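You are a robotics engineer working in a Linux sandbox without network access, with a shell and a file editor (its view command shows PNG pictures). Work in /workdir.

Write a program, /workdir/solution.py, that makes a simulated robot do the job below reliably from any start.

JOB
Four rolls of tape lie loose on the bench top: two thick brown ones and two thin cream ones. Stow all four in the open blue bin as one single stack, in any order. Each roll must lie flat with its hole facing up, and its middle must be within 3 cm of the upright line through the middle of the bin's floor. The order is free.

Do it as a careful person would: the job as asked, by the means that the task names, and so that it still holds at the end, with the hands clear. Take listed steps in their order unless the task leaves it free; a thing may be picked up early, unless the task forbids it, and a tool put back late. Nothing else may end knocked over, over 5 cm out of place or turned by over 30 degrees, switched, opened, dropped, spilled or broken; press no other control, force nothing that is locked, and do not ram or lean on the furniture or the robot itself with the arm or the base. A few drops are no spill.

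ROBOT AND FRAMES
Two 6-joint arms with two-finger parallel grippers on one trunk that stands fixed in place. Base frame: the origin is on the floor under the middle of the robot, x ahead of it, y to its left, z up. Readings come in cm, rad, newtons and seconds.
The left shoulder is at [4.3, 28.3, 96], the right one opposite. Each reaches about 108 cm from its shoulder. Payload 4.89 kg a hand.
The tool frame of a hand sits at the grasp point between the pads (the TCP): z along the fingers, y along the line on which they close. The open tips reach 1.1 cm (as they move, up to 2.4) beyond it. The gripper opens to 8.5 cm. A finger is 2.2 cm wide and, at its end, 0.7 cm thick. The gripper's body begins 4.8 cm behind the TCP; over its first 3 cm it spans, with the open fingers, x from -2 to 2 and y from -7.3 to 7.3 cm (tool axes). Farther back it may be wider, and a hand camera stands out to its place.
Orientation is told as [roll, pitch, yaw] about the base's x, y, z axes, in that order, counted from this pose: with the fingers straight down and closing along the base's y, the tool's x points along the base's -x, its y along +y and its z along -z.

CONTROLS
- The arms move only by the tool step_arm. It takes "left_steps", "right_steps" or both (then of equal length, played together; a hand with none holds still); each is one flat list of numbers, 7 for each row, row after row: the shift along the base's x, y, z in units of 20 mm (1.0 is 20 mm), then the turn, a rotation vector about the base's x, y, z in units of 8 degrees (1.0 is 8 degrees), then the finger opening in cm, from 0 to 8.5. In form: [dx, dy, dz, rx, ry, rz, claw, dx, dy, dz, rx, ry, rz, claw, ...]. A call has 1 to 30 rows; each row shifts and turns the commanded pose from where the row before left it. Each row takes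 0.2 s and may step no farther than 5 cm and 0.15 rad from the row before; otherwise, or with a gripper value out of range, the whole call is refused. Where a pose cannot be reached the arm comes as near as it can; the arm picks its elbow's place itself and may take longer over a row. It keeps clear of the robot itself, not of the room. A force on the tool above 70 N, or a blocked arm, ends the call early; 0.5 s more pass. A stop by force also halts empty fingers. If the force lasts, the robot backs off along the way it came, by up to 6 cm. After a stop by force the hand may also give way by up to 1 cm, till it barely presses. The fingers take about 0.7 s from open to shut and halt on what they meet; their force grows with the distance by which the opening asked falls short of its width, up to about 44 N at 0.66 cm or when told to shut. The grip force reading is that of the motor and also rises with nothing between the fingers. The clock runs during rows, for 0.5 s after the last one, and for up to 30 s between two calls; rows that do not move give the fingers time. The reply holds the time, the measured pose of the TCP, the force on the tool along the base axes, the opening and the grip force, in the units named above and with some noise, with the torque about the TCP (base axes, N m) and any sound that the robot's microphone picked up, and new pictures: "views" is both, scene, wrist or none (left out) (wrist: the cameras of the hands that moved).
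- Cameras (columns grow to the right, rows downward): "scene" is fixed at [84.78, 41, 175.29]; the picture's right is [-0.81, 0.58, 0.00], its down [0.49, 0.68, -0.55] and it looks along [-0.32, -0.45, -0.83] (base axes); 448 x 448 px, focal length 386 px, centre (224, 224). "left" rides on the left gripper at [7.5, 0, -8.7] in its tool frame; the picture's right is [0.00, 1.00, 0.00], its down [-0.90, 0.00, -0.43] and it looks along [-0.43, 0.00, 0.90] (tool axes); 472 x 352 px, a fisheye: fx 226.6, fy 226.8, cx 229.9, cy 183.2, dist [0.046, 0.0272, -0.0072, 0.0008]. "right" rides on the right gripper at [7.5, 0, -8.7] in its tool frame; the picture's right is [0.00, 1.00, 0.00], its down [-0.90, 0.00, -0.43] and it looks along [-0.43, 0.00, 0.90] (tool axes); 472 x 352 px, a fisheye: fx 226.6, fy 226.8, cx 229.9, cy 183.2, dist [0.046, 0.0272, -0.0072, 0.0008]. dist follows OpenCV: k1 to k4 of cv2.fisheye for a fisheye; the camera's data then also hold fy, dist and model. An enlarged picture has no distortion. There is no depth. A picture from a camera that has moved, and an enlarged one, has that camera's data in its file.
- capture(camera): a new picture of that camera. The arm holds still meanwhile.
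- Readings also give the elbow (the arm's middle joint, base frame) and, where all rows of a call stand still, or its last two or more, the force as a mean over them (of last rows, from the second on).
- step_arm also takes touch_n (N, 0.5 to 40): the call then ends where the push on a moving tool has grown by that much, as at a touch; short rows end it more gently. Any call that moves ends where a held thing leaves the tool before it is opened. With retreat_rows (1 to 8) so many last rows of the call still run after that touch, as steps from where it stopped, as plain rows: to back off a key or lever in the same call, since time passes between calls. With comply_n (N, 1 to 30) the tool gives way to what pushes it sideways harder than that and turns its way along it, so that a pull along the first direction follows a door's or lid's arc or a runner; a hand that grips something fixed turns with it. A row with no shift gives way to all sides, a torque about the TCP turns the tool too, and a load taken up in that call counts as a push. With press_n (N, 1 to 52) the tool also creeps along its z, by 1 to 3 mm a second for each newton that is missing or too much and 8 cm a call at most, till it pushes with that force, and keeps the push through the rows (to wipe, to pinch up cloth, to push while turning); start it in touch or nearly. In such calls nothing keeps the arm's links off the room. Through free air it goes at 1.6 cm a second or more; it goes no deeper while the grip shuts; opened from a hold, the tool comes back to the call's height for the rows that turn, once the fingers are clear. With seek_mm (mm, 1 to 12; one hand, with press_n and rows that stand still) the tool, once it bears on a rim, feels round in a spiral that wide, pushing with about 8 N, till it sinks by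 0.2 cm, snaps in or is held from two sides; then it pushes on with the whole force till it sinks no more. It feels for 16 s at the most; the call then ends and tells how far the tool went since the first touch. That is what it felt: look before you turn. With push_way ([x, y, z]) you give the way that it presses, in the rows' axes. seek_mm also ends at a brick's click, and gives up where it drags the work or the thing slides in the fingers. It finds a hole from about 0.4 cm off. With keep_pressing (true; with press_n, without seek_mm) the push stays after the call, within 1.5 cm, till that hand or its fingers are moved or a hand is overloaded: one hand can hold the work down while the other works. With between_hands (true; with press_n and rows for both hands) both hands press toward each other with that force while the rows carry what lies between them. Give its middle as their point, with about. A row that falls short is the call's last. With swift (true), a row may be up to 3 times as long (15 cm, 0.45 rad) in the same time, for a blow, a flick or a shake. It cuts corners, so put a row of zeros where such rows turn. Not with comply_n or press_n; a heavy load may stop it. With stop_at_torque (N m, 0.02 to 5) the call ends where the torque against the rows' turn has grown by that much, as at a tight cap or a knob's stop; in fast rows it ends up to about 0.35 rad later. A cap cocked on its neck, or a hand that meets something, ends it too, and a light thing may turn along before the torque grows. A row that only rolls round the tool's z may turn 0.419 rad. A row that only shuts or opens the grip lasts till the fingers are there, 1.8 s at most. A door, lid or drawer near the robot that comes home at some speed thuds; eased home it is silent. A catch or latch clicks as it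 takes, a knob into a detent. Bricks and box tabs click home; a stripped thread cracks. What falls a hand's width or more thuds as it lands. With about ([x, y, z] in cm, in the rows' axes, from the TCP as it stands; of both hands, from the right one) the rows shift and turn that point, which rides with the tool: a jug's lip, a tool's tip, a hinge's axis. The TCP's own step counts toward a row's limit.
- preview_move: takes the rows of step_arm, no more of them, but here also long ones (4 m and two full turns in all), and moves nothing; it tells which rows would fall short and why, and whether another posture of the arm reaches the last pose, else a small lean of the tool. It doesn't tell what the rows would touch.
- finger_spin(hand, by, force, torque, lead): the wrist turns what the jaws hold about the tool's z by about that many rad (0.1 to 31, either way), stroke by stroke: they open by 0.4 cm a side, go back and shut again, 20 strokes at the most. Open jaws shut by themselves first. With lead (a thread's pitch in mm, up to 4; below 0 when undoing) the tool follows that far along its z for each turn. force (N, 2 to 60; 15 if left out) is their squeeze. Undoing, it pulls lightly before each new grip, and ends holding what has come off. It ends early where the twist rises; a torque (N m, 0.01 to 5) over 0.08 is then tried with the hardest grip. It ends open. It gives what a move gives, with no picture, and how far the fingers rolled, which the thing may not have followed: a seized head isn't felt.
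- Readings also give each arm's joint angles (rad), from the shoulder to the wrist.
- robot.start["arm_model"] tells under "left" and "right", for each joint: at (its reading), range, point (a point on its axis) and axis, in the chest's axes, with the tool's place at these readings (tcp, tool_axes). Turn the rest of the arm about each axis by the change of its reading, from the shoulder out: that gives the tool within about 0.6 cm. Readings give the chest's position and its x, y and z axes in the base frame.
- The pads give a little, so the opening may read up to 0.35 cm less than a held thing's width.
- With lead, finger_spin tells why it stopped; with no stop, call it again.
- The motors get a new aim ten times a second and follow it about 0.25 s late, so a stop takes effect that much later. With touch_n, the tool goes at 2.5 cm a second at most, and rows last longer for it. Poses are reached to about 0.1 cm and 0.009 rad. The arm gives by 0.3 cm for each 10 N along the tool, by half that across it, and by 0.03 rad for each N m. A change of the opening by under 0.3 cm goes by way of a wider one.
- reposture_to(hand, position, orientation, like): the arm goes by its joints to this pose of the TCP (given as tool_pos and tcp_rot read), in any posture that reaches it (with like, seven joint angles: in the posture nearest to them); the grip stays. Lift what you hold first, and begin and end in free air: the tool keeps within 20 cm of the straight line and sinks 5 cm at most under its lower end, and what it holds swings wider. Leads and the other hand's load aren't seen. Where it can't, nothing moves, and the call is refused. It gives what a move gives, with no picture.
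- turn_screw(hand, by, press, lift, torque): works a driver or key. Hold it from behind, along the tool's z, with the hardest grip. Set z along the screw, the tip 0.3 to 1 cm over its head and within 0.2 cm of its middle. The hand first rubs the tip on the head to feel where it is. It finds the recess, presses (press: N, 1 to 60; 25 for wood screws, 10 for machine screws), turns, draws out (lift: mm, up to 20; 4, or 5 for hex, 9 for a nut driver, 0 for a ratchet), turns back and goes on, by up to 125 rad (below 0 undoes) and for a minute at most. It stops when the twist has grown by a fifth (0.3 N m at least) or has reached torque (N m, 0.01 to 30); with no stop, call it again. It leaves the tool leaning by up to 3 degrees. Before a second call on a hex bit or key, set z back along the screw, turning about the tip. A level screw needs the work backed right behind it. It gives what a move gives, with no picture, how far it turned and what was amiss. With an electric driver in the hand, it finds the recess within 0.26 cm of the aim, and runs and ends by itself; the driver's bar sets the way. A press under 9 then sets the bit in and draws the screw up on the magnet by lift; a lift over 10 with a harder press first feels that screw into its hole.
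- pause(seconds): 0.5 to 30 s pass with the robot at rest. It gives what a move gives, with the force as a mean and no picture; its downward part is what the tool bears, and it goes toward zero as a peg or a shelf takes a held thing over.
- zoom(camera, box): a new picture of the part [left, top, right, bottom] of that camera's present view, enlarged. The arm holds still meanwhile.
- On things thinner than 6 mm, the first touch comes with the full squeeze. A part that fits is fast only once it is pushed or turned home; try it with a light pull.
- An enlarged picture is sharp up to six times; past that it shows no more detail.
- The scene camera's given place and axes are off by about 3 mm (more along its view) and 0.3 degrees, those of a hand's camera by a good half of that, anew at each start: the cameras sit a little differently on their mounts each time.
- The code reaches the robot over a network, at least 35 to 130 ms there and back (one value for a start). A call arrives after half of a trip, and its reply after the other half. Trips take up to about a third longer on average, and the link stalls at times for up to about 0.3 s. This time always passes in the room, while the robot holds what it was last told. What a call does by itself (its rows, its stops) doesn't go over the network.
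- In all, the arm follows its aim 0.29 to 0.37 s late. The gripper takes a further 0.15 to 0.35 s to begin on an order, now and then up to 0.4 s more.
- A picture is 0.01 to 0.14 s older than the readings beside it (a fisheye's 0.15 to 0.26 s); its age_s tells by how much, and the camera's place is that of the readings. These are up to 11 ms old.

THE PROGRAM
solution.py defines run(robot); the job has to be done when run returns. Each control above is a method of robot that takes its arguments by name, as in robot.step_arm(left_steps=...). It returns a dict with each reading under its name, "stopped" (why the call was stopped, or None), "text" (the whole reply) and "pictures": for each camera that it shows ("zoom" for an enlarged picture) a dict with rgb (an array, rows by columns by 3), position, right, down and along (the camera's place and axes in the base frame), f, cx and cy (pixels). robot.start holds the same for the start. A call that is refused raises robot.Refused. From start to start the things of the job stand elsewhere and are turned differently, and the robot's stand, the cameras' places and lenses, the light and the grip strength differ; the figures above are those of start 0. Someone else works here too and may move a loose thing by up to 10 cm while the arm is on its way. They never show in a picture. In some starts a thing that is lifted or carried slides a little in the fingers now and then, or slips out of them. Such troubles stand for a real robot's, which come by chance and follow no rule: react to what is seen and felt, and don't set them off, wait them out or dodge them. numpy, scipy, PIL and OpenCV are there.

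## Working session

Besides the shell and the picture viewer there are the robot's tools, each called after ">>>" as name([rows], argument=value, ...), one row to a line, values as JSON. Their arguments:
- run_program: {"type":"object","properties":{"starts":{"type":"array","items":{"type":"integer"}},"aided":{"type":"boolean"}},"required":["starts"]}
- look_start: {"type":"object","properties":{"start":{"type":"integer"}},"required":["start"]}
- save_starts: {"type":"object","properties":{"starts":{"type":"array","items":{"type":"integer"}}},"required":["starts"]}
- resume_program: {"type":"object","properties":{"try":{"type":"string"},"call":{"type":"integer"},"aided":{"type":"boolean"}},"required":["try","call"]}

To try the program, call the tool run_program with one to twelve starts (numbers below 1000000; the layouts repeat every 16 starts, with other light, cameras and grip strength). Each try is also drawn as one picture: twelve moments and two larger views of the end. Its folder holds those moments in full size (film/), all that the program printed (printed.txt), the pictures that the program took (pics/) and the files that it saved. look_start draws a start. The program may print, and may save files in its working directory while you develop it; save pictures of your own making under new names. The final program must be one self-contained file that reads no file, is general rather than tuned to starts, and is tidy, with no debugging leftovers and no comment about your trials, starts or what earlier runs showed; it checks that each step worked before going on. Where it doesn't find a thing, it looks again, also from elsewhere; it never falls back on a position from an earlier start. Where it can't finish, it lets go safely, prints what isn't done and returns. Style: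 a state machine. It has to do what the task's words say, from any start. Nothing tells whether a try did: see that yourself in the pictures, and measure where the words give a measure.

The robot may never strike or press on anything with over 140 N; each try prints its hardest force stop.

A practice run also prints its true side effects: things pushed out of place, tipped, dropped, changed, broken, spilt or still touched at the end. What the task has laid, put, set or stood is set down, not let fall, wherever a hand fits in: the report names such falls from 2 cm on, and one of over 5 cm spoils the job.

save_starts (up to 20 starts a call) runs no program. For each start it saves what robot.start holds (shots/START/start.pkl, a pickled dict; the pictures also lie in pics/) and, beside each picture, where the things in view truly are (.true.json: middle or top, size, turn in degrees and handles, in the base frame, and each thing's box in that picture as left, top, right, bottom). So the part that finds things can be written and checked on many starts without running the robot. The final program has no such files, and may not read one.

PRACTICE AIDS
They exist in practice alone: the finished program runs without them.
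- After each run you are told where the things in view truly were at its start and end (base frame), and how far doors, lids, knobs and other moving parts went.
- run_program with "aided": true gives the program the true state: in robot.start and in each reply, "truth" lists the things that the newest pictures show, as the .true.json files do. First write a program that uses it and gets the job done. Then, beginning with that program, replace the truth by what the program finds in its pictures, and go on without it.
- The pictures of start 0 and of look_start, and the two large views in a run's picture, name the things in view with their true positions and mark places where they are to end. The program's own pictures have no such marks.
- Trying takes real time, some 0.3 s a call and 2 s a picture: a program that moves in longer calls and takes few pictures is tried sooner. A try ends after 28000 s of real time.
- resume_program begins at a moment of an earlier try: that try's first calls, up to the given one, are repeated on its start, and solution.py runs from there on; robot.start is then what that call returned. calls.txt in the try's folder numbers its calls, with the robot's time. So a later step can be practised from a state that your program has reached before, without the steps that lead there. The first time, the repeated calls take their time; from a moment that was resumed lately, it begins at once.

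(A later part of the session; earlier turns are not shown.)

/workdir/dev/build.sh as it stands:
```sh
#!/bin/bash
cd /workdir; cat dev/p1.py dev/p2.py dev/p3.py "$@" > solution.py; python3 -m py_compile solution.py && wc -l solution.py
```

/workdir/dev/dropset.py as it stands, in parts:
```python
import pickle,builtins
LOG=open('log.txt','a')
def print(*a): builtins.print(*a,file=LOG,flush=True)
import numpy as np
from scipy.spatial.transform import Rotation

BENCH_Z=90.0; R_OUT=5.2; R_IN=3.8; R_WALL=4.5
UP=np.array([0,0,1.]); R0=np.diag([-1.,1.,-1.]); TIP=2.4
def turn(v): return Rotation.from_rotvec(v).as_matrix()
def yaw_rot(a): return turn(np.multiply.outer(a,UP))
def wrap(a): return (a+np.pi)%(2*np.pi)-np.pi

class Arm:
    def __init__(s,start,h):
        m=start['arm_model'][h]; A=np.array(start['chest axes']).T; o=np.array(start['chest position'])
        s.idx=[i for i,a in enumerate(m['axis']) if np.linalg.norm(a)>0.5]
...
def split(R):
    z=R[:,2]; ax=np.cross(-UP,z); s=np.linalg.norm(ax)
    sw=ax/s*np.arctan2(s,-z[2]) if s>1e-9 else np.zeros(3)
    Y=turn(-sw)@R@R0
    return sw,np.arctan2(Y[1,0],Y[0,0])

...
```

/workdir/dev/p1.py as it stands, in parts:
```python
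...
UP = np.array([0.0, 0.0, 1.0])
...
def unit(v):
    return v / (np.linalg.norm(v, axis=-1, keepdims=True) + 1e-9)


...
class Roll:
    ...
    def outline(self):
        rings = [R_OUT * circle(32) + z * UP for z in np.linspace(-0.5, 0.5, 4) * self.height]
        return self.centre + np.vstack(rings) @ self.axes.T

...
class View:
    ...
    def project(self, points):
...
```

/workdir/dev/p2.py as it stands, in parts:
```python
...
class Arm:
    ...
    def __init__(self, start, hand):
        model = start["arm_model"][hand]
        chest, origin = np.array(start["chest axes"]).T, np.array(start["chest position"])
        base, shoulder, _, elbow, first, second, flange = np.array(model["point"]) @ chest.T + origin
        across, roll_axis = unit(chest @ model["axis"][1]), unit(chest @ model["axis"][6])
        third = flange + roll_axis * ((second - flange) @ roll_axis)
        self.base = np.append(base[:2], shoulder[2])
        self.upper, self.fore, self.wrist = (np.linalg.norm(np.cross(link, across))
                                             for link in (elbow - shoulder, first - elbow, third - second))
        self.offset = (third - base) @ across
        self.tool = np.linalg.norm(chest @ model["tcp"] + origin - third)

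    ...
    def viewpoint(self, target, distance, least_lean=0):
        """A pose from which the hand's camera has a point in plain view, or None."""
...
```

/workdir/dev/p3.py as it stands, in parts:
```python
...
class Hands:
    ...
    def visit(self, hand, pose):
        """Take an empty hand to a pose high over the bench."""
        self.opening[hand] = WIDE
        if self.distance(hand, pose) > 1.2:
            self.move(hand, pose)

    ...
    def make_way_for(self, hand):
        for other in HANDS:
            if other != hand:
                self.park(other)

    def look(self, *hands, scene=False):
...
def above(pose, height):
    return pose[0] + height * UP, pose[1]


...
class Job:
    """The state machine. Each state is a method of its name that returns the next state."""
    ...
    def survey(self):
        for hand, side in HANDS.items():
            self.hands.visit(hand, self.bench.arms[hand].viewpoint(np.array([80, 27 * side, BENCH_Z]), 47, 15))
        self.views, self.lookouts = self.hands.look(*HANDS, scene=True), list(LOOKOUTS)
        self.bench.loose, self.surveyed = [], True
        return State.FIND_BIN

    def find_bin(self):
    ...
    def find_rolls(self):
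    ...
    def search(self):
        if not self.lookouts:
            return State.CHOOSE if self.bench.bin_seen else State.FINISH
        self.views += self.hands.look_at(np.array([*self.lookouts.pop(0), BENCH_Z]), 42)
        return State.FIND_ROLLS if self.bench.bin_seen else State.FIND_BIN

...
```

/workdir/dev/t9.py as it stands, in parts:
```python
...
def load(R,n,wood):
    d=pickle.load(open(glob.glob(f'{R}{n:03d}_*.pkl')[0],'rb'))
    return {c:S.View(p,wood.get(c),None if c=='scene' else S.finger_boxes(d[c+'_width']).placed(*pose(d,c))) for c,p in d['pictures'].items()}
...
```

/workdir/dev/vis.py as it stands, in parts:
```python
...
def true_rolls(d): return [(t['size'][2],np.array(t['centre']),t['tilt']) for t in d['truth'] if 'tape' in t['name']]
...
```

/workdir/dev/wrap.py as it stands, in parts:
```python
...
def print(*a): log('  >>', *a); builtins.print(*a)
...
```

>>> run_program(starts=[100,101,102,103,104,105,106,107,108,109,110,111])

```text
start 100: the program ran to its end; ended at 347 s after 129 calls; force stops 0; side effects: none; picture: runs/011_start100/film.png
truly, at the start (base frame, cm): packing tape roll middle [60.1, 25.1, 92.4], turned -66.0 degrees; blue bin top [66.7, -2.6, 90.4], turned -123.0 degrees; packing tape roll middle [64.9, -26.9, 92.4], turned 119.0 degrees; clear tape roll middle [97.2, -26.7, 91.0], turned -171.0 degrees; clear tape roll middle [79.7, 28.8, 91.0], turned -69.0 degrees; parts bin middle [66.7, -2.6, 96.2], turned -123.0 degrees; kitchen scale tare button middle [66.2, 44.5, 91.9], slid to -0.0 (shut 0.0, open 0.2); marker pen middle [67.8, -55.0, 90.9], turned -20.0 degrees
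truly, at the end (base frame, cm): packing tape roll middle [66.7, -3.3, 97.6], turned -34.0 degrees; packing tape roll middle [66.6, -3.0, 92.8], turned -164.0 degrees; clear tape roll middle [66.4, -2.8, 102.9], turned -123.0 degrees; clear tape roll middle [66.3, -2.8, 101.0], turned -51.0 degrees; kitchen scale tare button middle [66.2, 44.5, 91.9], slid to -0.0 (shut 0.0, open 0.2); marker pen middle [67.8, -55.0, 90.9], turned -20.0 degrees; kitchen scale middle [74.8, 50.0, 90.9], turned -90.0 degrees
truly, parts that move: kitchen scale tare button slides from 0 (shut) to 2 (open) mm: -0 at the start, -0 to -0 on the way, -0 at the end; stapler arm turns from 0 (shut) to 9 (open) degrees: -0 at the start, -0 to -0 on the way, -0 at the end
The brown roll slipped out of the fingers; looking for it.
Done: the four rolls are stacked in the bin.

start 101: the program ran to its end; ended at 276 s after 107 calls; force stops 0; side effects: none; picture: runs/011_start101/film.png
truly, at the start (base frame, cm): packing tape roll middle [63.4, 7.0, 92.4], turned -132.0 degrees; blue bin top [86.0, -3.7, 90.4], turned 132.0 degrees; packing tape roll middle [72.9, -37.3, 92.4], turned -37.0 degrees; clear tape roll middle [90.0, -25.8, 91.0], turned -34.0 degrees; clear tape roll middle [99.1, 23.8, 91.0], turned -109.0 degrees; marker pen middle [67.8, -55.0, 90.9], turned -20.0 degrees
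truly, at the end (base frame, cm): packing tape roll middle [85.8, -3.4, 92.8], turned -135.0 degrees; packing tape roll middle [86.2, -3.4, 97.6], turned -69.0 degrees; clear tape roll middle [86.3, -3.4, 101.0], turned -46.0 degrees; clear tape roll middle [86.5, -3.4, 102.9], turned -117.0 degrees; kitchen scale tare button middle [66.2, 44.5, 91.9], slid to -0.0 (shut 0.0, open 0.2); marker pen middle [67.8, -55.0, 90.9], turned -20.0 degrees; kitchen scale middle [74.8, 50.0, 90.9], turned -90.0 degrees
truly, parts that move: kitchen scale tare button slides from 0 (shut) to 2 (open) mm: -0 at the start, -0 to -0 on the way, -0 at the end; stapler arm turns from 0 (shut) to 9 (open) degrees: -0 at the start, -0 to -0 on the way, -0 at the end
The brown roll isn't where it was; looking again.
Done: the four rolls are stacked in the bin.

start 102: the program ran to its end; ended at 470 s after 172 calls; force stops 0; side effects: none; picture: runs/011_start102/film.png
truly, at the start (base frame, cm): packing tape roll middle [71.4, 31.1, 92.4], turned 33.0 degrees; blue bin top [83.7, -1.6, 90.4], turned 28.0 degrees; packing tape roll middle [78.4, -40.8, 92.4], turned -148.0 degrees; clear tape roll middle [80.5, -22.4, 91.0], turned -175.0 degrees; clear tape roll middle [92.1, 32.0, 91.0], turned -32.0 degrees; kitchen scale tare button middle [66.2, 44.5, 91.9], slid to -0.0 (shut 0.0, open 0.2); marker pen middle [67.8, -55.0, 90.9], turned -20.0 degrees
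truly, at the end (base frame, cm): packing tape roll middle [83.6, -1.8, 97.6], turned 74.0 degrees; packing tape roll middle [83.8, -1.7, 92.8], turned -120.0 degrees; clear tape roll middle [83.7, -1.8, 101.0], turned 180.0 degrees; clear tape roll middle [83.8, -1.8, 102.9], turned -36.0 degrees; kitchen scale tare button middle [66.2, 44.5, 91.9], slid to -0.0 (shut 0.0, open 0.2); marker pen middle [67.8, -55.0, 90.9], turned -20.0 degrees; kitchen scale middle [74.8, 50.0, 90.9], turned -90.0 degrees
truly, parts that move: kitchen scale tare button slides from 0 (shut) to 2 (open) mm: -0 at the start, -0 to -0 on the way, -0 at the end; stapler arm turns from 0 (shut) to 9 (open) degrees: -0 at the start, -0 to -0 on the way, -0 at the end
The brown roll slipped out of the fingers; looking for it.
The brown roll isn't where it was; looking again.
The cream roll slipped out of the fingers; looking for it.
The cream roll slipped out of the fingers; looking for it.
Done: the four rolls are stacked in the bin.

start 103: the program ran to its end; ended at 251 s after 99 calls; force stops 0; side effects: none; picture: runs/011_start103/film.png
truly, at the start (base frame, cm): packing tape roll middle [62.8, 29.2, 92.4], turned -88.0 degrees; blue bin top [76.7, -14.8, 90.4], turned -111.0 degrees; packing tape roll middle [59.5, -41.1, 92.4], turned 9.0 degrees; clear tape roll middle [81.6, -37.3, 91.0], turned 93.0 degrees; clear tape roll middle [64.3, 10.8, 91.0], turned 121.0 degrees; kitchen scale tare button middle [66.2, 39.5, 91.9], slid to -0.0 (shut 0.0, open 0.2); parts bin middle [76.7, -14.8, 96.2], turned -111.0 degrees; kitchen scale middle [74.8, 45.0, 90.9], turned -90.0 degrees
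truly, at the end (base frame, cm): packing tape roll middle [76.7, -14.6, 92.8], turned 149.0 degrees; packing tape roll middle [76.6, -14.5, 97.6], turned 76.0 degrees; clear tape roll middle [77.0, -14.7, 102.9], turned 110.0 degrees; clear tape roll middle [76.8, -14.6, 101.0], turned 120.0 degrees; kitchen scale tare button middle [66.2, 39.5, 91.9], slid to -0.0 (shut 0.0, open 0.2); kitchen scale middle [74.8, 45.0, 90.9], turned -90.0 degrees; marker pen middle [67.8, -60.0, 90.9], turned -20.0 degrees
truly, parts that move: kitchen scale tare button slides from 0 (shut) to 2 (open) mm: -0 at the start, -0 to -0 on the way, -0 at the end; stapler arm turns from 0 (shut) to 9 (open) degrees: -0 at the start, -0 to -0 on the way, -0 at the end
Done: the four rolls are stacked in the bin.

start 104: the program ran to its end; ended at 282 s after 118 calls; force stops 0; side effects: none; picture: runs/011_start104/film.png
truly, at the start (base frame, cm): packing tape roll middle [64.0, 28.0, 92.4], turned 161.0 degrees; blue bin top [72.4, -20.1, 90.4], turned 99.0 degrees; packing tape roll middle [64.2, -38.6, 92.4], turned 50.0 degrees; clear tape roll middle [92.1, -38.6, 91.0], turned 103.0 degrees; clear tape roll middle [80.5, 12.2, 91.0], turned 54.0 degrees; parts bin middle [72.4, -20.1, 96.2], turned 99.0 degrees; kitchen scale tare button middle [66.2, 39.5, 91.9], slid to -0.0 (shut 0.0, open 0.2)
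truly, at the end (base frame, cm): packing tape roll middle [72.7, -20.2, 97.6], turned -154.0 degrees; packing tape roll middle [72.7, -20.2, 92.8], turned 134.0 degrees; clear tape roll middle [72.6, -19.8, 101.0], turned 77.0 degrees; clear tape roll middle [73.1, -20.0, 102.9], turned 82.0 degrees; kitchen scale tare button middle [66.2, 39.5, 91.9], slid to -0.0 (shut 0.0, open 0.2); kitchen scale middle [74.8, 45.0, 90.9], turned -90.0 degrees; marker pen middle [67.8, -60.0, 90.9], turned -20.0 degrees
truly, parts that move: kitchen scale tare button slides from 0 (shut) to 2 (open) mm: -0 at the start, -0 to -0 on the way, -0 at the end; stapler arm turns from 0 (shut) to 9 (open) degrees: -0 at the start, -0 to -0 on the way, -0 at the end
The cream roll slipped out of the fingers; looking for it.
Done: the four rolls are stacked in the bin.

start 105: the program ran to its end; ended at 313 s after 120 calls; force stops 0; side effects: brown tape tipped; picture: runs/011_start105/film.png
truly, at the start (base frame, cm): packing tape roll middle [76.0, 33.5, 92.4], turned -101.0 degrees; blue bin top [77.8, -4.2, 90.4], turned -87.0 degrees; packing tape roll middle [66.1, -38.2, 92.4], turned -86.0 degrees; clear tape roll middle [84.4, -30.2, 91.0], turned 78.0 degrees; clear tape roll middle [79.6, 16.1, 91.0], turned -136.0 degrees; kitchen scale tare button middle [66.2, 44.5, 91.9], slid to -0.0 (shut 0.0, open 0.2); kitchen scale middle [74.8, 50.0, 90.9], turned -90.0 degrees; parts bin middle [77.8, -4.2, 96.2], turned -87.0 degrees; left dispatch bench drawer middle [74.6, 37.9, 77.8], slid to 0.0 (shut 0.0, open 41.5)
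truly, at the end (base frame, cm): packing tape roll middle [77.8, -4.0, 97.6], turned -168.0 degrees; packing tape roll middle [78.0, -4.3, 92.8], turned 150.0 degrees; clear tape roll middle [77.9, -3.9, 102.9], turned 140.0 degrees; clear tape roll middle [77.9, -3.9, 101.0], turned 171.0 degrees; kitchen scale tare button middle [66.2, 44.5, 91.9], slid to -0.0 (shut 0.0, open 0.2); marker pen middle [67.8, -55.0, 90.9], turned -20.0 degrees; kitchen scale middle [74.8, 50.0, 90.9], turned -90.0 degrees
truly, parts that move: kitchen scale tare button slides from 0 (shut) to 2 (open) mm: -0 at the start, -0 to -0 on the way, -0 at the end; left dispatch bench drawer slides from 0 (shut) to 415 (open) mm: 0 at the start, 0 to 0 on the way, 0 at the end; stapler arm turns from 0 (shut) to 9 (open) degrees: -0 at the start, -0 to -0 on the way, -0 at the end
The brown roll slipped out of the fingers; looking for it.
Done: the four rolls are stacked in the bin.

start 106: the program ran to its end; ended at 396 s after 146 calls; force stops 0; side effects: none; picture: runs/011_start106/film.png
truly, at the start (base frame, cm): packing tape roll middle [60.8, 25.1, 92.4], turned -92.0 degrees; blue bin top [73.8, 1.3, 90.4], turned -174.0 degrees; packing tape roll middle [65.3, -33.0, 92.4], turned 84.0 degrees; clear tape roll middle [101.4, -24.5, 91.0], turned -102.0 degrees; clear tape roll middle [84.7, 22.8, 91.0], turned 105.0 degrees; parts bin middle [73.8, 1.3, 96.2], turned -174.0 degrees; marker pen middle [67.8, -55.0, 90.9], turned -20.0 degrees; right dispatch bench drawer middle [74.6, -27.9, 77.8], slid to 0.0 (shut 0.0, open 41.5)
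truly, at the end (base frame, cm): packing tape roll middle [73.7, 1.3, 97.6], turned -110.0 degrees; packing tape roll middle [73.8, 1.5, 92.8], turned 83.0 degrees; clear tape roll middle [73.9, 1.5, 102.9], turned -77.0 degrees; clear tape roll middle [73.8, 1.3, 101.0], turned 95.0 degrees; kitchen scale tare button middle [66.2, 44.5, 91.9], slid to -0.0 (shut 0.0, open 0.2); marker pen middle [67.8, -55.0, 90.9], turned -20.0 degrees; kitchen scale middle [74.8, 50.0, 90.9], turned -90.0 degrees
truly, parts that move: right dispatch bench drawer slides from 0 (shut) to 415 (open) mm: 0 at the start, 0 to 0 on the way, 0 at the end; kitchen scale tare button slides from 0 (shut) to 2 (open) mm: -0 at the start, -0 to -0 on the way, -0 at the end; stapler arm turns from 0 (shut) to 9 (open) degrees: -0 at the start, -0 to -0 on the way, -0 at the end
The brown roll slipped out of the fingers; looking for it.
The cream roll slipped out of the fingers; looking for it.
Done: the four rolls are stacked in the bin.

start 107: the program ran to its end; ended at 294 s after 109 calls; force stops 0; side effects: none; picture: runs/011_start107/film.png
truly, at the start (base frame, cm): packing tape roll middle [63.8, 23.1, 92.4], turned 180.0 degrees; blue bin top [78.3, -1.3, 90.4], turned 103.0 degrees; packing tape roll middle [77.8, -33.6, 92.4], turned -121.0 degrees; clear tape roll middle [81.0, -19.7, 91.0], turned -180.0 degrees; clear tape roll middle [89.3, 24.5, 91.0], turned 104.0 degrees; parts bin middle [78.3, -1.3, 96.2], turned 103.0 degrees; kitchen scale tare button middle [66.2, 44.5, 91.9], slid to -0.0 (shut 0.0, open 0.2); right dispatch bench drawer middle [74.6, -27.9, 77.8], slid to 0.0 (shut 0.0, open 41.5)
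truly, at the end (base frame, cm): packing tape roll middle [79.2, -1.4, 97.6], turned 131.0 degrees; packing tape roll middle [78.7, -0.9, 92.8], turned -169.0 degrees; clear tape roll middle [78.8, -1.2, 101.0], turned 138.0 degrees; clear tape roll middle [79.0, -1.0, 102.9], turned 48.0 degrees; kitchen scale tare button middle [66.2, 44.5, 91.9], slid to -0.0 (shut 0.0, open 0.2); marker pen middle [67.8, -55.0, 90.9], turned -20.0 degrees; kitchen scale middle [74.8, 50.0, 90.9], turned -90.0 degrees
truly, parts that move: kitchen scale tare button slides from 0 (shut) to 2 (open) mm: -0 at the start, -0 to -0 on the way, -0 at the end; right dispatch bench drawer slides from 0 (shut) to 415 (open) mm: 0 at the start, 0 to 0 on the way, 0 at the end; stapler arm turns from 0 (shut) to 9 (open) degrees: -0 at the start, -0 to -0 on the way, -0 at the end
The brown roll isn't where it was; looking again.
Done: the four rolls are stacked in the bin.

start 108: the program ran to its end; ended at 255 s after 101 calls; force stops 0; side effects: none; picture: runs/011_start108/film.png
truly, at the start (base frame, cm): packing tape roll middle [61.4, 18.0, 92.4], turned -144.0 degrees; packing tape roll middle [61.0, -33.5, 92.4], turned 75.0 degrees; clear tape roll middle [76.6, -17.0, 91.0], turned 155.0 degrees; clear tape roll middle [92.5, 32.9, 91.0], turned 135.0 degrees; kitchen scale tare button middle [66.2, 49.5, 91.9], slid to -0.0 (shut 0.0, open 0.2); marker pen middle [67.8, -50.0, 90.9], turned -20.0 degrees; right dispatch bench drawer middle [74.6, -22.9, 77.8], slid to 0.0 (shut 0.0, open 41.5)
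truly, at the end (base frame, cm): packing tape roll middle [86.5, -0.5, 92.8], turned -37.0 degrees; packing tape roll middle [86.6, -0.4, 97.6], turned 22.0 degrees; clear tape roll middle [86.7, 0.1, 101.0], turned 173.0 degrees; clear tape roll middle [86.5, -0.3, 102.9], turned 74.0 degrees; kitchen scale tare button middle [66.2, 49.5, 91.9], slid to -0.0 (shut 0.0, open 0.2); marker pen middle [67.8, -50.0, 90.9], turned -20.0 degrees
truly, parts that move: kitchen scale tare button slides from 0 (shut) to 2 (open) mm: -0 at the start, -0 to -0 on the way, -0 at the end; right dispatch bench drawer slides from 0 (shut) to 415 (open) mm: 0 at the start, 0 to 0 on the way, 0 at the end; stapler arm turns from 0 (shut) to 9 (open) degrees: -0 at the start, -0 to -0 on the way, -0 at the end
Done: the four rolls are stacked in the bin.

start 109: the program ran to its end; ended at 410 s after 160 calls; force stops 0; side effects: none; picture: runs/011_start109/film.png
truly, at the start (base frame, cm): packing tape roll middle [69.0, 22.0, 92.4], turned 148.0 degrees; blue bin top [75.0, -2.6, 90.4], turned -97.0 degrees; packing tape roll middle [69.7, -22.6, 92.4], turned -55.0 degrees; clear tape roll middle [98.8, -37.4, 91.0], turned 106.0 degrees; clear tape roll middle [94.2, 16.1, 91.0], turned -108.0 degrees; kitchen scale tare button middle [66.2, 39.5, 91.9], slid to -0.0 (shut 0.0, open 0.2); marker pen middle [67.8, -60.0, 90.9], turned -20.0 degrees; parts bin middle [75.0, -2.6, 96.2], turned -97.0 degrees; right dispatch bench drawer middle [74.6, -32.9, 77.8], slid to 0.0 (shut 0.0, open 41.5); kitchen scale middle [74.8, 45.0, 90.9], turned -90.0 degrees
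truly, at the end (base frame, cm): packing tape roll middle [75.0, -2.9, 97.6], turned 91.0 degrees; packing tape roll middle [75.0, -2.6, 92.8], turned 39.0 degrees; clear tape roll middle [74.7, -2.6, 102.9], turned 166.0 degrees; clear tape roll middle [74.8, -2.5, 101.0], turned -170.0 degrees; kitchen scale tare button middle [66.2, 39.5, 91.9], slid to -0.0 (shut 0.0, open 0.2); kitchen scale middle [74.8, 45.0, 90.9], turned -90.0 degrees; marker pen middle [67.8, -60.0, 90.9], turned -20.0 degrees
truly, parts that move: kitchen scale tare button slides from 0 (shut) to 2 (open) mm: -0 at the start, -0 to -0 on the way, -0 at the end; right dispatch bench drawer slides from 0 (shut) to 415 (open) mm: 0 at the start, 0 to 0 on the way, 0 at the end; stapler arm turns from 0 (shut) to 9 (open) degrees: -0 at the start, -0 to -0 on the way, -0 at the end
The cream roll slipped out of the fingers; looking for it.
The cream roll slipped out of the fingers; looking for it.
The cream roll slipped out of the fingers; looking for it.
Done: the four rolls are stacked in the bin.

start 110: the program ran to its end; ended at 461 s after 172 calls; force stops 0; side effects: brown tape tipped; picture: runs/011_start110/film.png
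truly, at the start (base frame, cm): packing tape roll middle [71.8, 12.7, 92.4], turned 154.0 degrees; packing tape roll middle [77.3, -24.8, 92.4], turned 105.0 degrees; clear tape roll middle [81.7, -41.0, 91.0], turned 133.0 degrees; clear tape roll middle [91.3, 19.2, 91.0], turned 5.0 degrees; kitchen scale tare button middle [71.2, 44.5, 91.9], slid to -0.0 (shut 0.0, open 0.2); parts bin middle [76.6, -5.2, 96.2], turned -78.0 degrees; kitchen scale middle [79.8, 50.0, 90.9], turned -90.0 degrees; left dispatch bench drawer middle [79.6, 37.9, 77.8], slid to 0.0 (shut 0.0, open 41.5)
truly, at the end (base frame, cm): packing tape roll middle [76.7, -5.2, 92.8], turned 170.0 degrees; packing tape roll middle [76.4, -5.5, 97.6], turned 53.0 degrees; clear tape roll middle [76.3, -5.7, 101.0], turned 108.0 degrees; clear tape roll middle [76.9, -5.5, 102.9], turned -10.0 degrees; kitchen scale tare button middle [71.2, 44.5, 91.9], slid to -0.0 (shut 0.0, open 0.2)
truly, parts that move: kitchen scale tare button slides from 0 (shut) to 2 (open) mm: -0 at the start, -0 to -0 on the way, -0 at the end; left dispatch bench drawer slides from 0 (shut) to 415 (open) mm: 0 at the start, 0 to 0 on the way, 0 at the end; stapler arm turns from 0 (shut) to 9 (open) degrees: -0 at the start, -0 to -0 on the way, -0 at the end
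The brown roll slipped out of the fingers; looking for it.
The cream roll slipped out of the fingers; looking for it.
Done: the four rolls are stacked in the bin.

start 111: the program ran to its end; ended at 244 s after 98 calls; force stops 0; side effects: none; picture: runs/011_start111/film.png
truly, at the start (base frame, cm): packing tape roll middle [68.4, 4.7, 92.4], turned -86.0 degrees; packing tape roll middle [60.5, -34.3, 92.4], turned 65.0 degrees; clear tape roll middle [79.3, -35.3, 91.0], turned 104.0 degrees; clear tape roll middle [90.5, 19.1, 91.0], turned 4.0 degrees; parts bin middle [77.5, -14.0, 96.2], turned -115.0 degrees; kitchen scale tare button middle [66.2, 39.5, 91.9], slid to -0.0 (shut 0.0, open 0.2)
truly, at the end (base frame, cm): packing tape roll middle [77.5, -13.9, 92.8], turned -75.0 degrees; packing tape roll middle [77.3, -13.9, 97.6], turned 104.0 degrees; clear tape roll middle [77.2, -13.9, 101.0], turned 118.0 degrees; clear tape roll middle [76.9, -13.8, 102.9], turned -59.0 degrees; kitchen scale tare button middle [66.2, 39.5, 91.9], slid to -0.0 (shut 0.0, open 0.2); kitchen scale middle [74.8, 45.0, 90.9], turned -90.0 degrees; marker pen middle [67.8, -60.0, 90.9], turned -20.0 degrees
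truly, parts that move: kitchen scale tare button slides from 0 (shut) to 2 (open) mm: -0 at the start, -0 to -0 on the way, -0 at the end; stapler arm turns from 0 (shut) to 9 (open) degrees: -0 at the start, -0 to -0 on the way, -0 at the end
Done: the four rolls are stacked in the bin.
```

View /workdir/runs/011_start105/film.png

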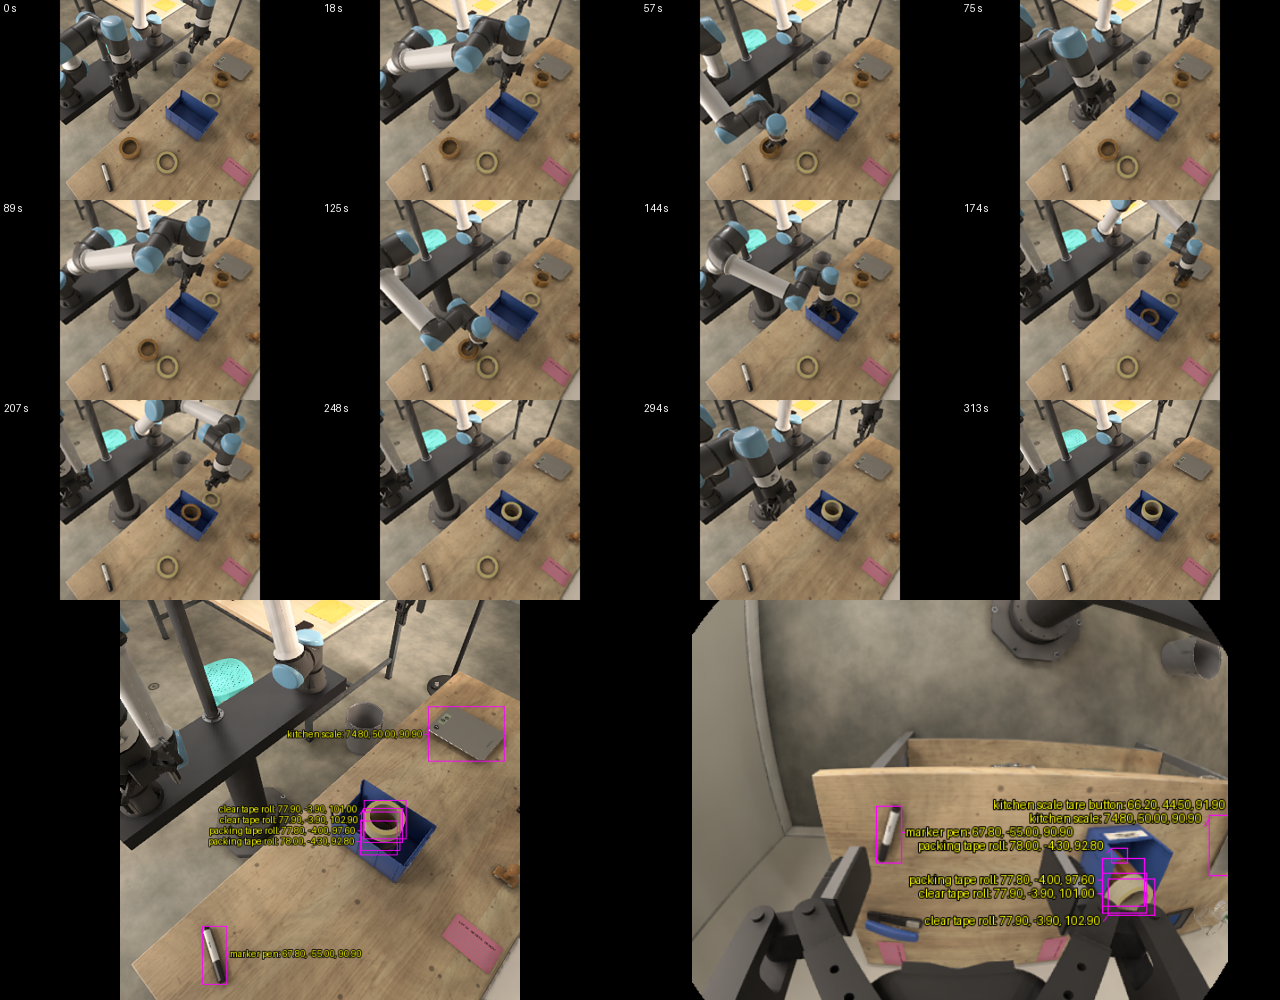

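```bash
cd /workdir; cp solution.py dev/final_v1.py; ls runs/011_start105/pics | grep png | tr '\n' ' ' | cut -c1-900; echo; ls runs/011_start110/pics | grep png | tr '\n' ' ' | cut -c1-900; echo; grep -h "left the tool" -B1 runs/00[6-9]_start*/log.txt runs/010_start*/log.txt | grep "left the tool" | cut -c1-130 | sed 's/F \[[^]]*\]//' | head -50
```

```text
000_left.png 000_right.png 000_scene.png 003_left.png 003_right.png 003_scene.png 007_right.png 009_right.png 011_right.png 016_right.png 022_right.png 024_right.png 028_right.png 032_left.png 032_right.png 032_scene.png 036_right.png 038_right.png 040_right.png 045_right.png 051_right.png 053_right.png 056_right.png 061_right.png 066_right.png 071_left.png 076_left.png 078_left.png 081_left.png 086_left.png 090_left.png 094_left.png 099_left.png 101_left.png 103_left.png 108_left.png 112_left.png 117_right.png 122_right.png 124_right.png 126_right.png 131_right.png 135_right.png 139_left.png 139_right.png 139_scene.png 142_right.png 144_right.png 146_right.png 

000_left.png 000_right.png 000_scene.png 003_left.png 003_right.png 003_scene.png 007_right.png 009_right.png 011_right.png 018_left.png 023_left.png 026_left.png 028_left.png 033_left.png 033_right.png 033_scene.png 037_right.png 039_right.png 042_right.png 048_left.png 052_left.png 057_left.png 059_left.png 065_left.png 072_left.png 072_right.png 072_scene.png 075_right.png 077_right.png 080_right.png 085_left.png 090_left.png 092_left.png 094_left.png 099_left.png 104_left.png 109_right.png 113_right.png 116_right.png 118_right.png 123_right.png 127_right.png 131_right.png 135_right.png 137_right.png 139_right.png 144_right.png 148_right.png 153_left.png 157_left.png 163_left.png 163_right.png 163_scene.png 166_right.png 168_right.png 170_right.png 175_left.png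 179_left.png 181_left.png 183_left.png 188_left.png 192_left.png 195_left.png 195_right.png 195_scene.png 198_right.png 200_r

     #79 r t199.6 n7 {} [78.48, -25.89, 107.88] w 0.0  stopped in row 7 (right hand): the held thing left the t
     #137 r t370.7 n6 {} [69.62, -32.22, 108.37] w 0.04  stopped in row 1 (right hand): the held thing left the 
     #60 r t175.9 n2 {'views': 'wrist'} [76.8, -37.88, 109.33] w 0.0  stopped in row 2 (right hand): the held t
     #127 l t337.8 n9 {} [77.6, 2.26, 109.17] w 0.0  stopped in row 9 (left hand): the held thing left the too
     #21 r t61.9 n2 {'views': 'wrist'} [73.13, -13.84, 109.98] w 0.0  stopped in row 1 (right hand): the held th
     #163 r t492.5 n10 {} [73.61, -19.28, 108.9] w 0.0  stopped in row 8 (right hand): the held thing left the t
     #232 r t688.7 n7 {} [81.66, -32.95, 107.22] w 0.0  stopped in row 7 (right hand): the held thing left the 
     #49 l t165.8 n30 {'touch_n': 12} [75.2, -0.48, 100.08] w 0.01  stopped in row 11 (left hand): the held th
     #190 r t591.9 n10 {} [74.17, -8.64, 109.69] w 0.02  stopped in row 10 (right hand): the held thing left th
     #65 r t179.1 n6 {} [75.78, -18.47, 108.33] w 0.0  stopped in row 1 (right hand): the held thing left the t
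     #125 l t350.5 n19 {} [72.93, 11.93, 116.27] w 0.0  stopped in row 6 (left hand): the held thing left the 
     #40 l t104.9 n7 {} [50.0, 40.74, 126.21] w 8.53  stopped in row 3 (right hand): the held thing left the too
     #248 l t743.0 n29 {'touch_n': 5} [82.85, -4.68, 105.14] w 0.0  stopped in row 13 (left hand): the held thi
     #309 r t906.9 n6 {} [89.81, -30.31, 108.39] w 0.0  stopped in row 1 (right hand): the held thing left the 
     #80 r t227.3 n29 {'touch_n': 5} [70.93, -39.83, 101.07] w 0.01  stopped in row 20 (right hand): the held t
     #143 r t381.5 n2 {'views': 'wrist'} [74.94, -39.61, 108.14] w 0.02  stopped in row 2 (right hand): the held 
```

```bash
cd /workdir && ls shots | head -3; sed -n 14,42p runs/011_start105/calls.txt | tr '\n' ';'; python3 - <<'E'
import pickle,glob
s=pickle.load(open(sorted(glob.glob('/workdir/shots/*/start.pkl'))[0],'rb'))
import numpy as np
def plain(x):
    if isinstance(x,dict): return {k:plain(v) for k,v in x.items()}
    return np.asarray(x).tolist()
keep={k:plain(s[k]) for k in ('arm_model','chest axes','chest position')}
open('/workdir/dev/zoomtest.py','w').write('KEEP='+repr(keep)+'''
import pickle
def run(robot):
    class R:
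        start={**KEEP,**robot.start}; Refused=robot.Refused; step_arm=staticmethod(robot.step_arm)
    job=Job(R); job.survey(); job.find_bin(); job.find_rolls()
    for k,roll in enumerate(job.bench.loose):
        hand='left' if roll.centre[1]>0 else 'right'
        pose=job.bench.arms[hand].viewpoint(roll.centre+roll.height/2*UP,19)
        job.hands.make_way_for(hand); job.hands.visit(hand,above(pose,0)); v=job.hands.look(hand)[0]
        px=v.project(roll.outline()); lo,hi=px.min(0)-6,px.max(0)+6; c=(lo+hi)/2; h=(hi-lo).max()/2
        z=robot.zoom(camera=hand,box=[int(x) for x in (*(c-h),*(c+h))])
        print(k,roll.centre.round(1),h,[(t['centre'],t['tilt'],t['yaw']) for t in job.hands.reading.get('truth',[]) if 'tape' in t['name'] and np.linalg.norm(np.array(t['centre'])-roll.centre)<3])
        pickle.dump((z['pictures'],roll.centre,roll.height),open(f'zoom{k}.pkl','wb'))
''')
E
dev/build.sh dev/zoomtest.py
```

```text
0
1
10
14 51.8 s step_arm;15 54.7 s step_arm;16 56.6 s step_arm;17 57.7 s step_arm;18 60.6 s step_arm;19 61.7 s step_arm;20 67.1 s step_arm;21 68.2 s step_arm;22 70.6 s step_arm;23 74.7 s step_arm;24 75.8 s step_arm;25 80.7 s step_arm;26 82.9 s step_arm;27 84.0 s step_arm;28 85.2 s step_arm;29 86.3 s step_arm;30 87.5 s step_arm;31 88.6 s step_arm;32 112.1 s step_arm;33 117.0 s step_arm;34 118.2 s step_arm;35 120.0 s step_arm;36 123.0 s step_arm;37 124.7 s step_arm;38 125.8 s step_arm;39 128.8 s step_arm;40 130.0 s step_arm;41 135.2 s step_arm;42 136.3 s step_arm;1547 solution.py
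```

>>> run_program(starts=[105], aided=true)

```text
start 105: the program ran to its end; ended at 61 s after 25 calls; force stops 0; side effects: none; picture: runs/012_start105/film.png
truly, at the start (base frame, cm): packing tape roll middle [76.0, 33.5, 92.4], turned -101.0 degrees; blue bin top [77.8, -4.2, 90.4], turned -87.0 degrees; packing tape roll middle [66.1, -38.2, 92.4], turned -86.0 degrees; clear tape roll middle [84.4, -30.2, 91.0], turned 78.0 degrees; clear tape roll middle [79.6, 16.1, 91.0], turned -136.0 degrees; kitchen scale tare button middle [66.2, 44.5, 91.9], slid to -0.0 (shut 0.0, open 0.2); kitchen scale middle [74.8, 50.0, 90.9], turned -90.0 degrees; parts bin middle [77.8, -4.2, 96.2], turned -87.0 degrees; left dispatch bench drawer middle [74.6, 37.9, 77.8], slid to 0.0 (shut 0.0, open 41.5)
truly, at the end (base frame, cm): packing tape roll middle [76.0, 33.5, 92.4], turned -101.0 degrees; blue bin top [77.8, -4.2, 90.4], turned -87.0 degrees; packing tape roll middle [66.1, -38.2, 92.4], turned -86.0 degrees; clear tape roll middle [84.4, -30.2, 91.0], turned 78.0 degrees; clear tape roll middle [79.6, 16.1, 91.0], turned -136.0 degrees; parts bin middle [77.8, -4.2, 96.2], turned -87.0 degrees; rubber stamp middle [110.0, 10.6, 93.9], turned 0.0 degrees; left dispatch bench drawer middle [74.6, 37.9, 77.8], slid to 0.0 (shut 0.0, open 41.5); ink pad middle [108.0, 40.0, 90.8], turned 0.0 degrees; kitchen scale tare button middle [66.2, 44.5, 91.9], slid to -0.0 (shut 0.0, open 0.2); kitchen scale middle [74.8, 50.0, 90.9], turned -90.0 degrees; lot card middle [112.0, -10.0, 90.1], turned 0.0 degrees; marker pen middle [67.8, -55.0, 90.9], turned -20.0 degrees
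truly, parts that move: kitchen scale tare button slides from 0 (shut) to 2 (open) mm: -0 at the start, -0 to -0 on the way, -0 at the end; left dispatch bench drawer slides from 0 (shut) to 415 (open) mm: 0 at the start, 0 to 0 on the way, 0 at the end; stapler arm turns from 0 (shut) to 9 (open) degrees: -0 at the start, -0 to -0 on the way, -0 at the end
0 [76.1 33.5 92.4] 67.51794983106873 [([76.0, 33.5, 92.4], 0, -101.0)]
1 [ 66.3 -38.2  92.4] 67.38119861963176 [([66.1, -38.2, 92.4], 0, -86.0)]
2 [ 84.7 -30.2  91. ] 66.68747026343598 [([84.4, -30.2, 91.0], 0, 78.0)]
3 [79.8 16.2 91. ] 68.14596734144547 [([79.6, 16.1, 91.0], 0, -136.0)]
```

>>> resume_program(try="011_start105", call=28, aided=true)

```text
start 105: the program ran to its end; ended at 143 s after 25 calls; force stops 0; side effects: brown tape tipped; picture: runs/013_start105/film.png
truly, at the start (base frame, cm): packing tape roll middle [76.0, 33.5, 92.4], turned -101.0 degrees; blue bin top [77.8, -4.2, 90.4], turned -87.0 degrees; packing tape roll middle [66.1, -38.2, 92.4], turned -86.0 degrees; clear tape roll middle [84.4, -30.2, 91.0], turned 78.0 degrees; clear tape roll middle [79.6, 16.1, 91.0], turned -136.0 degrees; kitchen scale tare button middle [66.2, 44.5, 91.9], slid to -0.0 (shut 0.0, open 0.2); kitchen scale middle [74.8, 50.0, 90.9], turned -90.0 degrees; parts bin middle [77.8, -4.2, 96.2], turned -87.0 degrees; left dispatch bench drawer middle [74.6, 37.9, 77.8], slid to 0.0 (shut 0.0, open 41.5)
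truly, at the end (base frame, cm): packing tape roll middle [76.0, 33.5, 92.4], turned -101.0 degrees; blue bin top [77.8, -4.2, 90.4], turned -87.0 degrees; packing tape roll middle [73.6, -32.4, 92.4], turned 30.0 degrees; clear tape roll middle [86.0, -31.6, 91.0], turned 80.0 degrees; clear tape roll middle [79.6, 16.1, 91.0], turned -136.0 degrees; parts bin middle [77.8, -4.2, 96.2], turned -87.0 degrees; rubber stamp middle [110.0, 10.6, 93.9], turned 0.0 degrees; left dispatch bench drawer middle [74.6, 37.9, 77.8], slid to 0.0 (shut 0.0, open 41.5); ink pad middle [108.0, 40.0, 90.8], turned 0.0 degrees; kitchen scale tare button middle [66.2, 44.5, 91.9], slid to -0.0 (shut 0.0, open 0.2); kitchen scale middle [74.8, 50.0, 90.9], turned -90.0 degrees; lot card middle [112.0, -10.0, 90.1], turned 0.0 degrees; marker pen middle [67.8, -55.0, 90.9], turned -20.0 degrees
truly, parts that move: kitchen scale tare button slides from 0 (shut) to 2 (open) mm: -0 at the start, -0 to -0 on the way, -0 at the end; left dispatch bench drawer slides from 0 (shut) to 415 (open) mm: 0 at the start, 0 to 0 on the way, 0 at the end; right dispatch bench drawer slides from 0 (shut) to 415 (open) mm: 0 at the start, 0 to 0 on the way, 0 at the end; stapler arm turns from 0 (shut) to 9 (open) degrees: -0 at the start, -0 to -0 on the way, -0 at the end
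0 [76.1 33.5 92.4] 67.86231152157427 [([76.0, 33.5, 92.4], 0, -101.0)]
1 [ 73.9 -32.4  92.4] 67.19548936550692 [([73.6, -32.4, 92.4], 180, 30.0)]
2 [ 86.3 -31.6  91. ] 67.90478289441711 [([86.0, -31.6, 91.0], 0, 80.0)]
3 [79.8 16.2 91. ] 67.89799863438205 [([79.6, 16.1, 91.0], 0, -136.0)]
```

```bash
cd /workdir && cp dev/final_v1.py solution.py; python3 - <<'E'
import pickle,cv2,numpy as np
ims=[]
for r,k in((12,1),(13,1),(12,0),(12,2)):
    p=pickle.load(open(f'runs/0{r}_start105/zoom{k}.pkl','rb'))[0]['zoom']; print(p['rgb'].shape,{k:v for k,v in p.items() if k!='rgb'}); ims.append(cv2.resize(p['rgb'],(640,640),interpolation=cv2.INTER_CUBIC))
cv2.imwrite('/tmp/m.png',np.vstack([np.hstack(ims[:2]),np.hstack(ims[2:])])[...,::-1])
E
```

```text
(472, 472, 3) {'position': array([ 63.33, -37.56, 113.71]), 'right': array([ 0.1605,  0.987 , -0.0021]), 'down': array([ 0.8886, -0.1435,  0.4356]), 'along': array([ 0.4296, -0.0718, -0.9001]), 'f': 690.7, 'cx': 241.0, 'cy': 480.6, 'age_s': 0.251}
(472, 472, 3) {'position': array([ 70.7 , -32.38, 113.74]), 'right': array([0.0594, 0.9982, 0.0051]), 'down': array([ 0.9021, -0.0558,  0.4279]), 'along': array([ 0.4275, -0.0209, -0.9039]), 'f': 699.5, 'cx': 235.4, 'cy': 472.4, 'age_s': 0.239}
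(472, 472, 3) {'position': array([ 72.85,  33.68, 113.62]), 'right': array([-7.150e-02,  9.974e-01, -3.000e-04]), 'down': array([0.9011, 0.0647, 0.4288]), 'along': array([ 0.4278,  0.0305, -0.9034]), 'f': 691.7, 'cx': 255.6, 'cy': 469.2, 'age_s': 0.164}
(472, 472, 3) {'position': array([ 81.47, -30.12, 110.95]), 'right': array([ 2.300e-02,  9.997e-01, -1.000e-04]), 'down': array([ 0.905 , -0.0208,  0.4248]), 'along': array([ 0.4247, -0.0098, -0.9053]), 'f': 700.6, 'cx': 239.2, 'cy': 468.9, 'age_s': 0.229}
```

View /tmp/m.png

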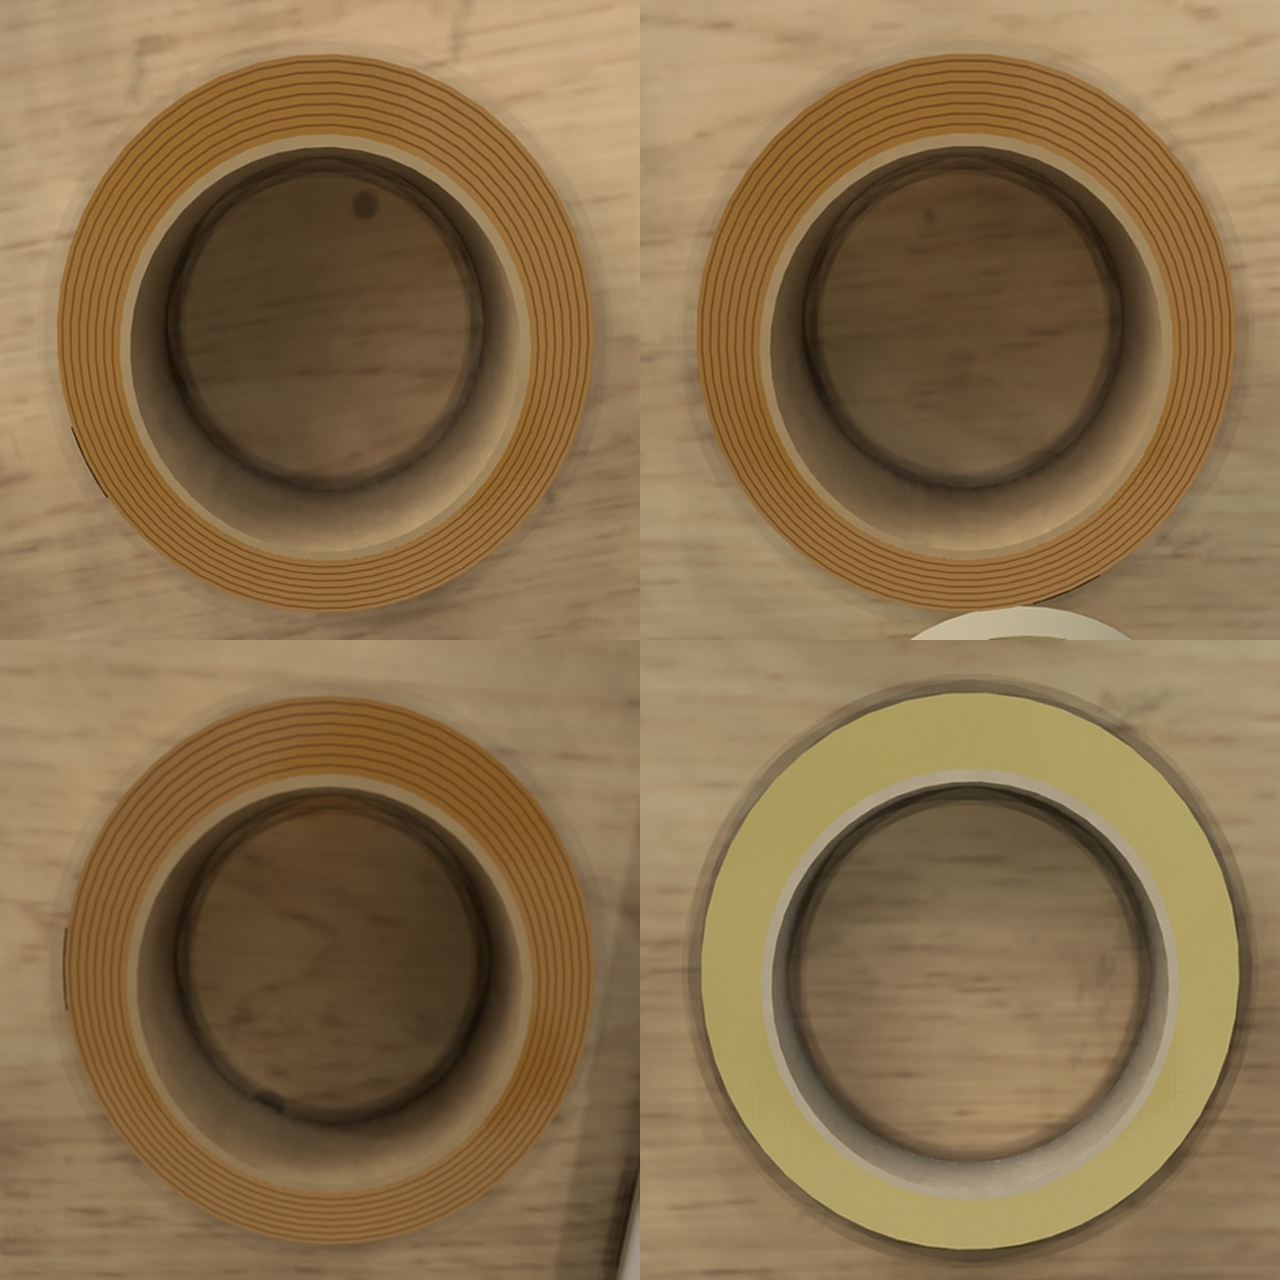

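```bash
cd /workdir && cat > dev/slips.py <<'E'
from vis import *
import re,os
for R in sorted(glob.glob('runs/0*_start*')):
    if not os.path.exists(R+'/log.txt') or int(R[5:8])<int(sys.argv[1]): continue
    L=open(R+'/log.txt').read().split('\n'); fs=sorted(glob.glob(R+'/*.pkl')); num=lambda f:int(f.split('/')[-1][:3])
    for i,l in enumerate(L):
        if 'slipped out' not in l: continue
        j=max(k for k in range(i) if 'grasp -> LIFT' in L[k]); seg=L[j:i+2]
        if any('DELIB' in x for x in seg): continue
        pick=[x for x in L[:j] if '-> APPROACH' in x][-1]
        if '/0 w1.55' not in pick: continue
        n0=int(L[j].split()[0][1:]); n1=int(L[i+1].split()[0][1:]); H=float(re.search(r'(\d\.\d)@',L[j]).group(1))
        d0=pickle.load(open([f for f in fs if num(f)<=n0][-1],'rb')); h=list(d0['pictures'])[0]; p0,ax=pose(d0,h)
        T0=[t for t in true_rolls(d0) if t[0]==H]
        if not T0: continue
        t0=min(T0,key=lambda t:np.linalg.norm(t[1]-p0)); far=unit((t0[1]-p0)*[1,1,0])
        before=[t for f in fs if num(f)<=n0 for t in true_rolls(pickle.load(open(f,'rb')))[:4] if t[0]==H][-12:]
        nxt=[f for f in fs if num(f)>n1 and 'survey' in f]
        if not nxt: continue
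        d1=pickle.load(open(nxt[0],'rb')); T1=[t for t in true_rolls(d1) if t[0]==H and (np.linalg.norm(t[1]-t0[1])<.3 or all(np.linalg.norm(t[1]-b[1])>.5 for b in before if np.linalg.norm(b[1]-t0[1])>3))]
        st=[x for x in seg if 'left the tool' in x]; at=np.array(eval(re.search(r'(\[[^]]*\]) w',st[0]).group(1))) if st else None
        for t in T1[:1]: print(R[5:],H,L[i+1].split()[2],'slope',re.search(r'd(\S+) slope (\d+)',pick).groups(),'hand moved',None if at is None else (at-p0).round(0),'landed far/side',round((t[1]-t0[1])@far,1),round((t[1]-t0[1])@np.cross(UP,far),1),'tilt',t0[2],'->',t[2])
E
python3 dev/slips.py 5; python3 - <<'E'
import cv2,json,numpy as np
ims=[]
for f in ('105/pics/024_right','105/pics/028_right','110/pics/026_left','110/pics/028_left'):
    ims.append(cv2.imread(f'/workdir/runs/011_start{f}.png')); print(f,json.load(open(f'/workdir/runs/011_start{f}.json')).get('position'))
cv2.imwrite('/tmp/m.png',np.vstack([np.hstack(ims[:2]),np.hstack(ims[2:])]))
E
```

```text
006_start0 1.9 lift slope ('1.65', '0') hand moved [-0.  0. 15.] landed far/side -0.3 0.3 tilt 0 -> 0
006_start2 4.8 lift slope ('3.2', '0') hand moved None landed far/side 2.1 -2.1 tilt 0 -> 0
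007_start35 1.9 lift slope ('1.65', '20') hand moved None landed far/side -3.9 -1.0 tilt 0 -> 0
007_start43 4.8 lift slope ('3.2', '10') hand moved None landed far/side -0.8 -2.6 tilt 1 -> 0
007_start43 4.8 lift slope ('3.2', '0') hand moved [ 0.  0. 15.] landed far/side 0.1 -0.2 tilt 0 -> 0
007_start43 1.9 carry slope ('1.65', '0') hand moved [-11. -18.  16.] landed far/side -8.4 0.7 tilt 0 -> 0
007_start47 4.8 carry slope ('3.2', '10') hand moved [  9. -21.  16.] landed far/side 17.6 -13.0 tilt 0 -> 121
008_start48 1.9 carry slope ('1.65', '0') hand moved [-5. 15. 16.] landed far/side 5.4 1.6 tilt 0 -> 0
009_start55 1.9 lift slope ('1.65', '0') hand moved [ 0. -0. 15.] landed far/side 0.0 0.1 tilt 0 -> 0
009_start58 4.8 lift slope ('1.7', '0') hand moved [ 0. -0.  4.] landed far/side -0.3 0.1 tilt 180 -> 180
009_start58 4.8 carry slope ('3.2', '0') hand moved [ 3. 22. 16.] landed far/side 9.6 -1.6 tilt 180 -> 90
009_start60 1.9 lift slope ('1.65', '10') hand moved None landed far/side -3.3 1.0 tilt 0 -> 0
010_start69 4.8 lift slope ('3.2', '0') hand moved None landed far/side -0.2 1.1 tilt 0 -> 0
010_start69 4.8 place slope ('3.2', '10') hand moved [-2. -2. 11.] landed far/side -1.9 -2.6 tilt 0 -> 0
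010_start69 1.9 lift slope ('1.65', '10') hand moved None landed far/side -2.8 -1.5 tilt 0 -> 0
010_start72 1.9 carry slope ('1.65', '0') hand moved [  6. -21.   6.] landed far/side 16.9 -13.3 tilt 0 -> 0
105/pics/024_right [60.47, -33.72, 119.48]
105/pics/028_right [76.91, -11.72, 119.69]
110/pics/026_left [64.35, 19.12, 117.05]
110/pics/028_left [74.54, 4.46, 116.73]
```

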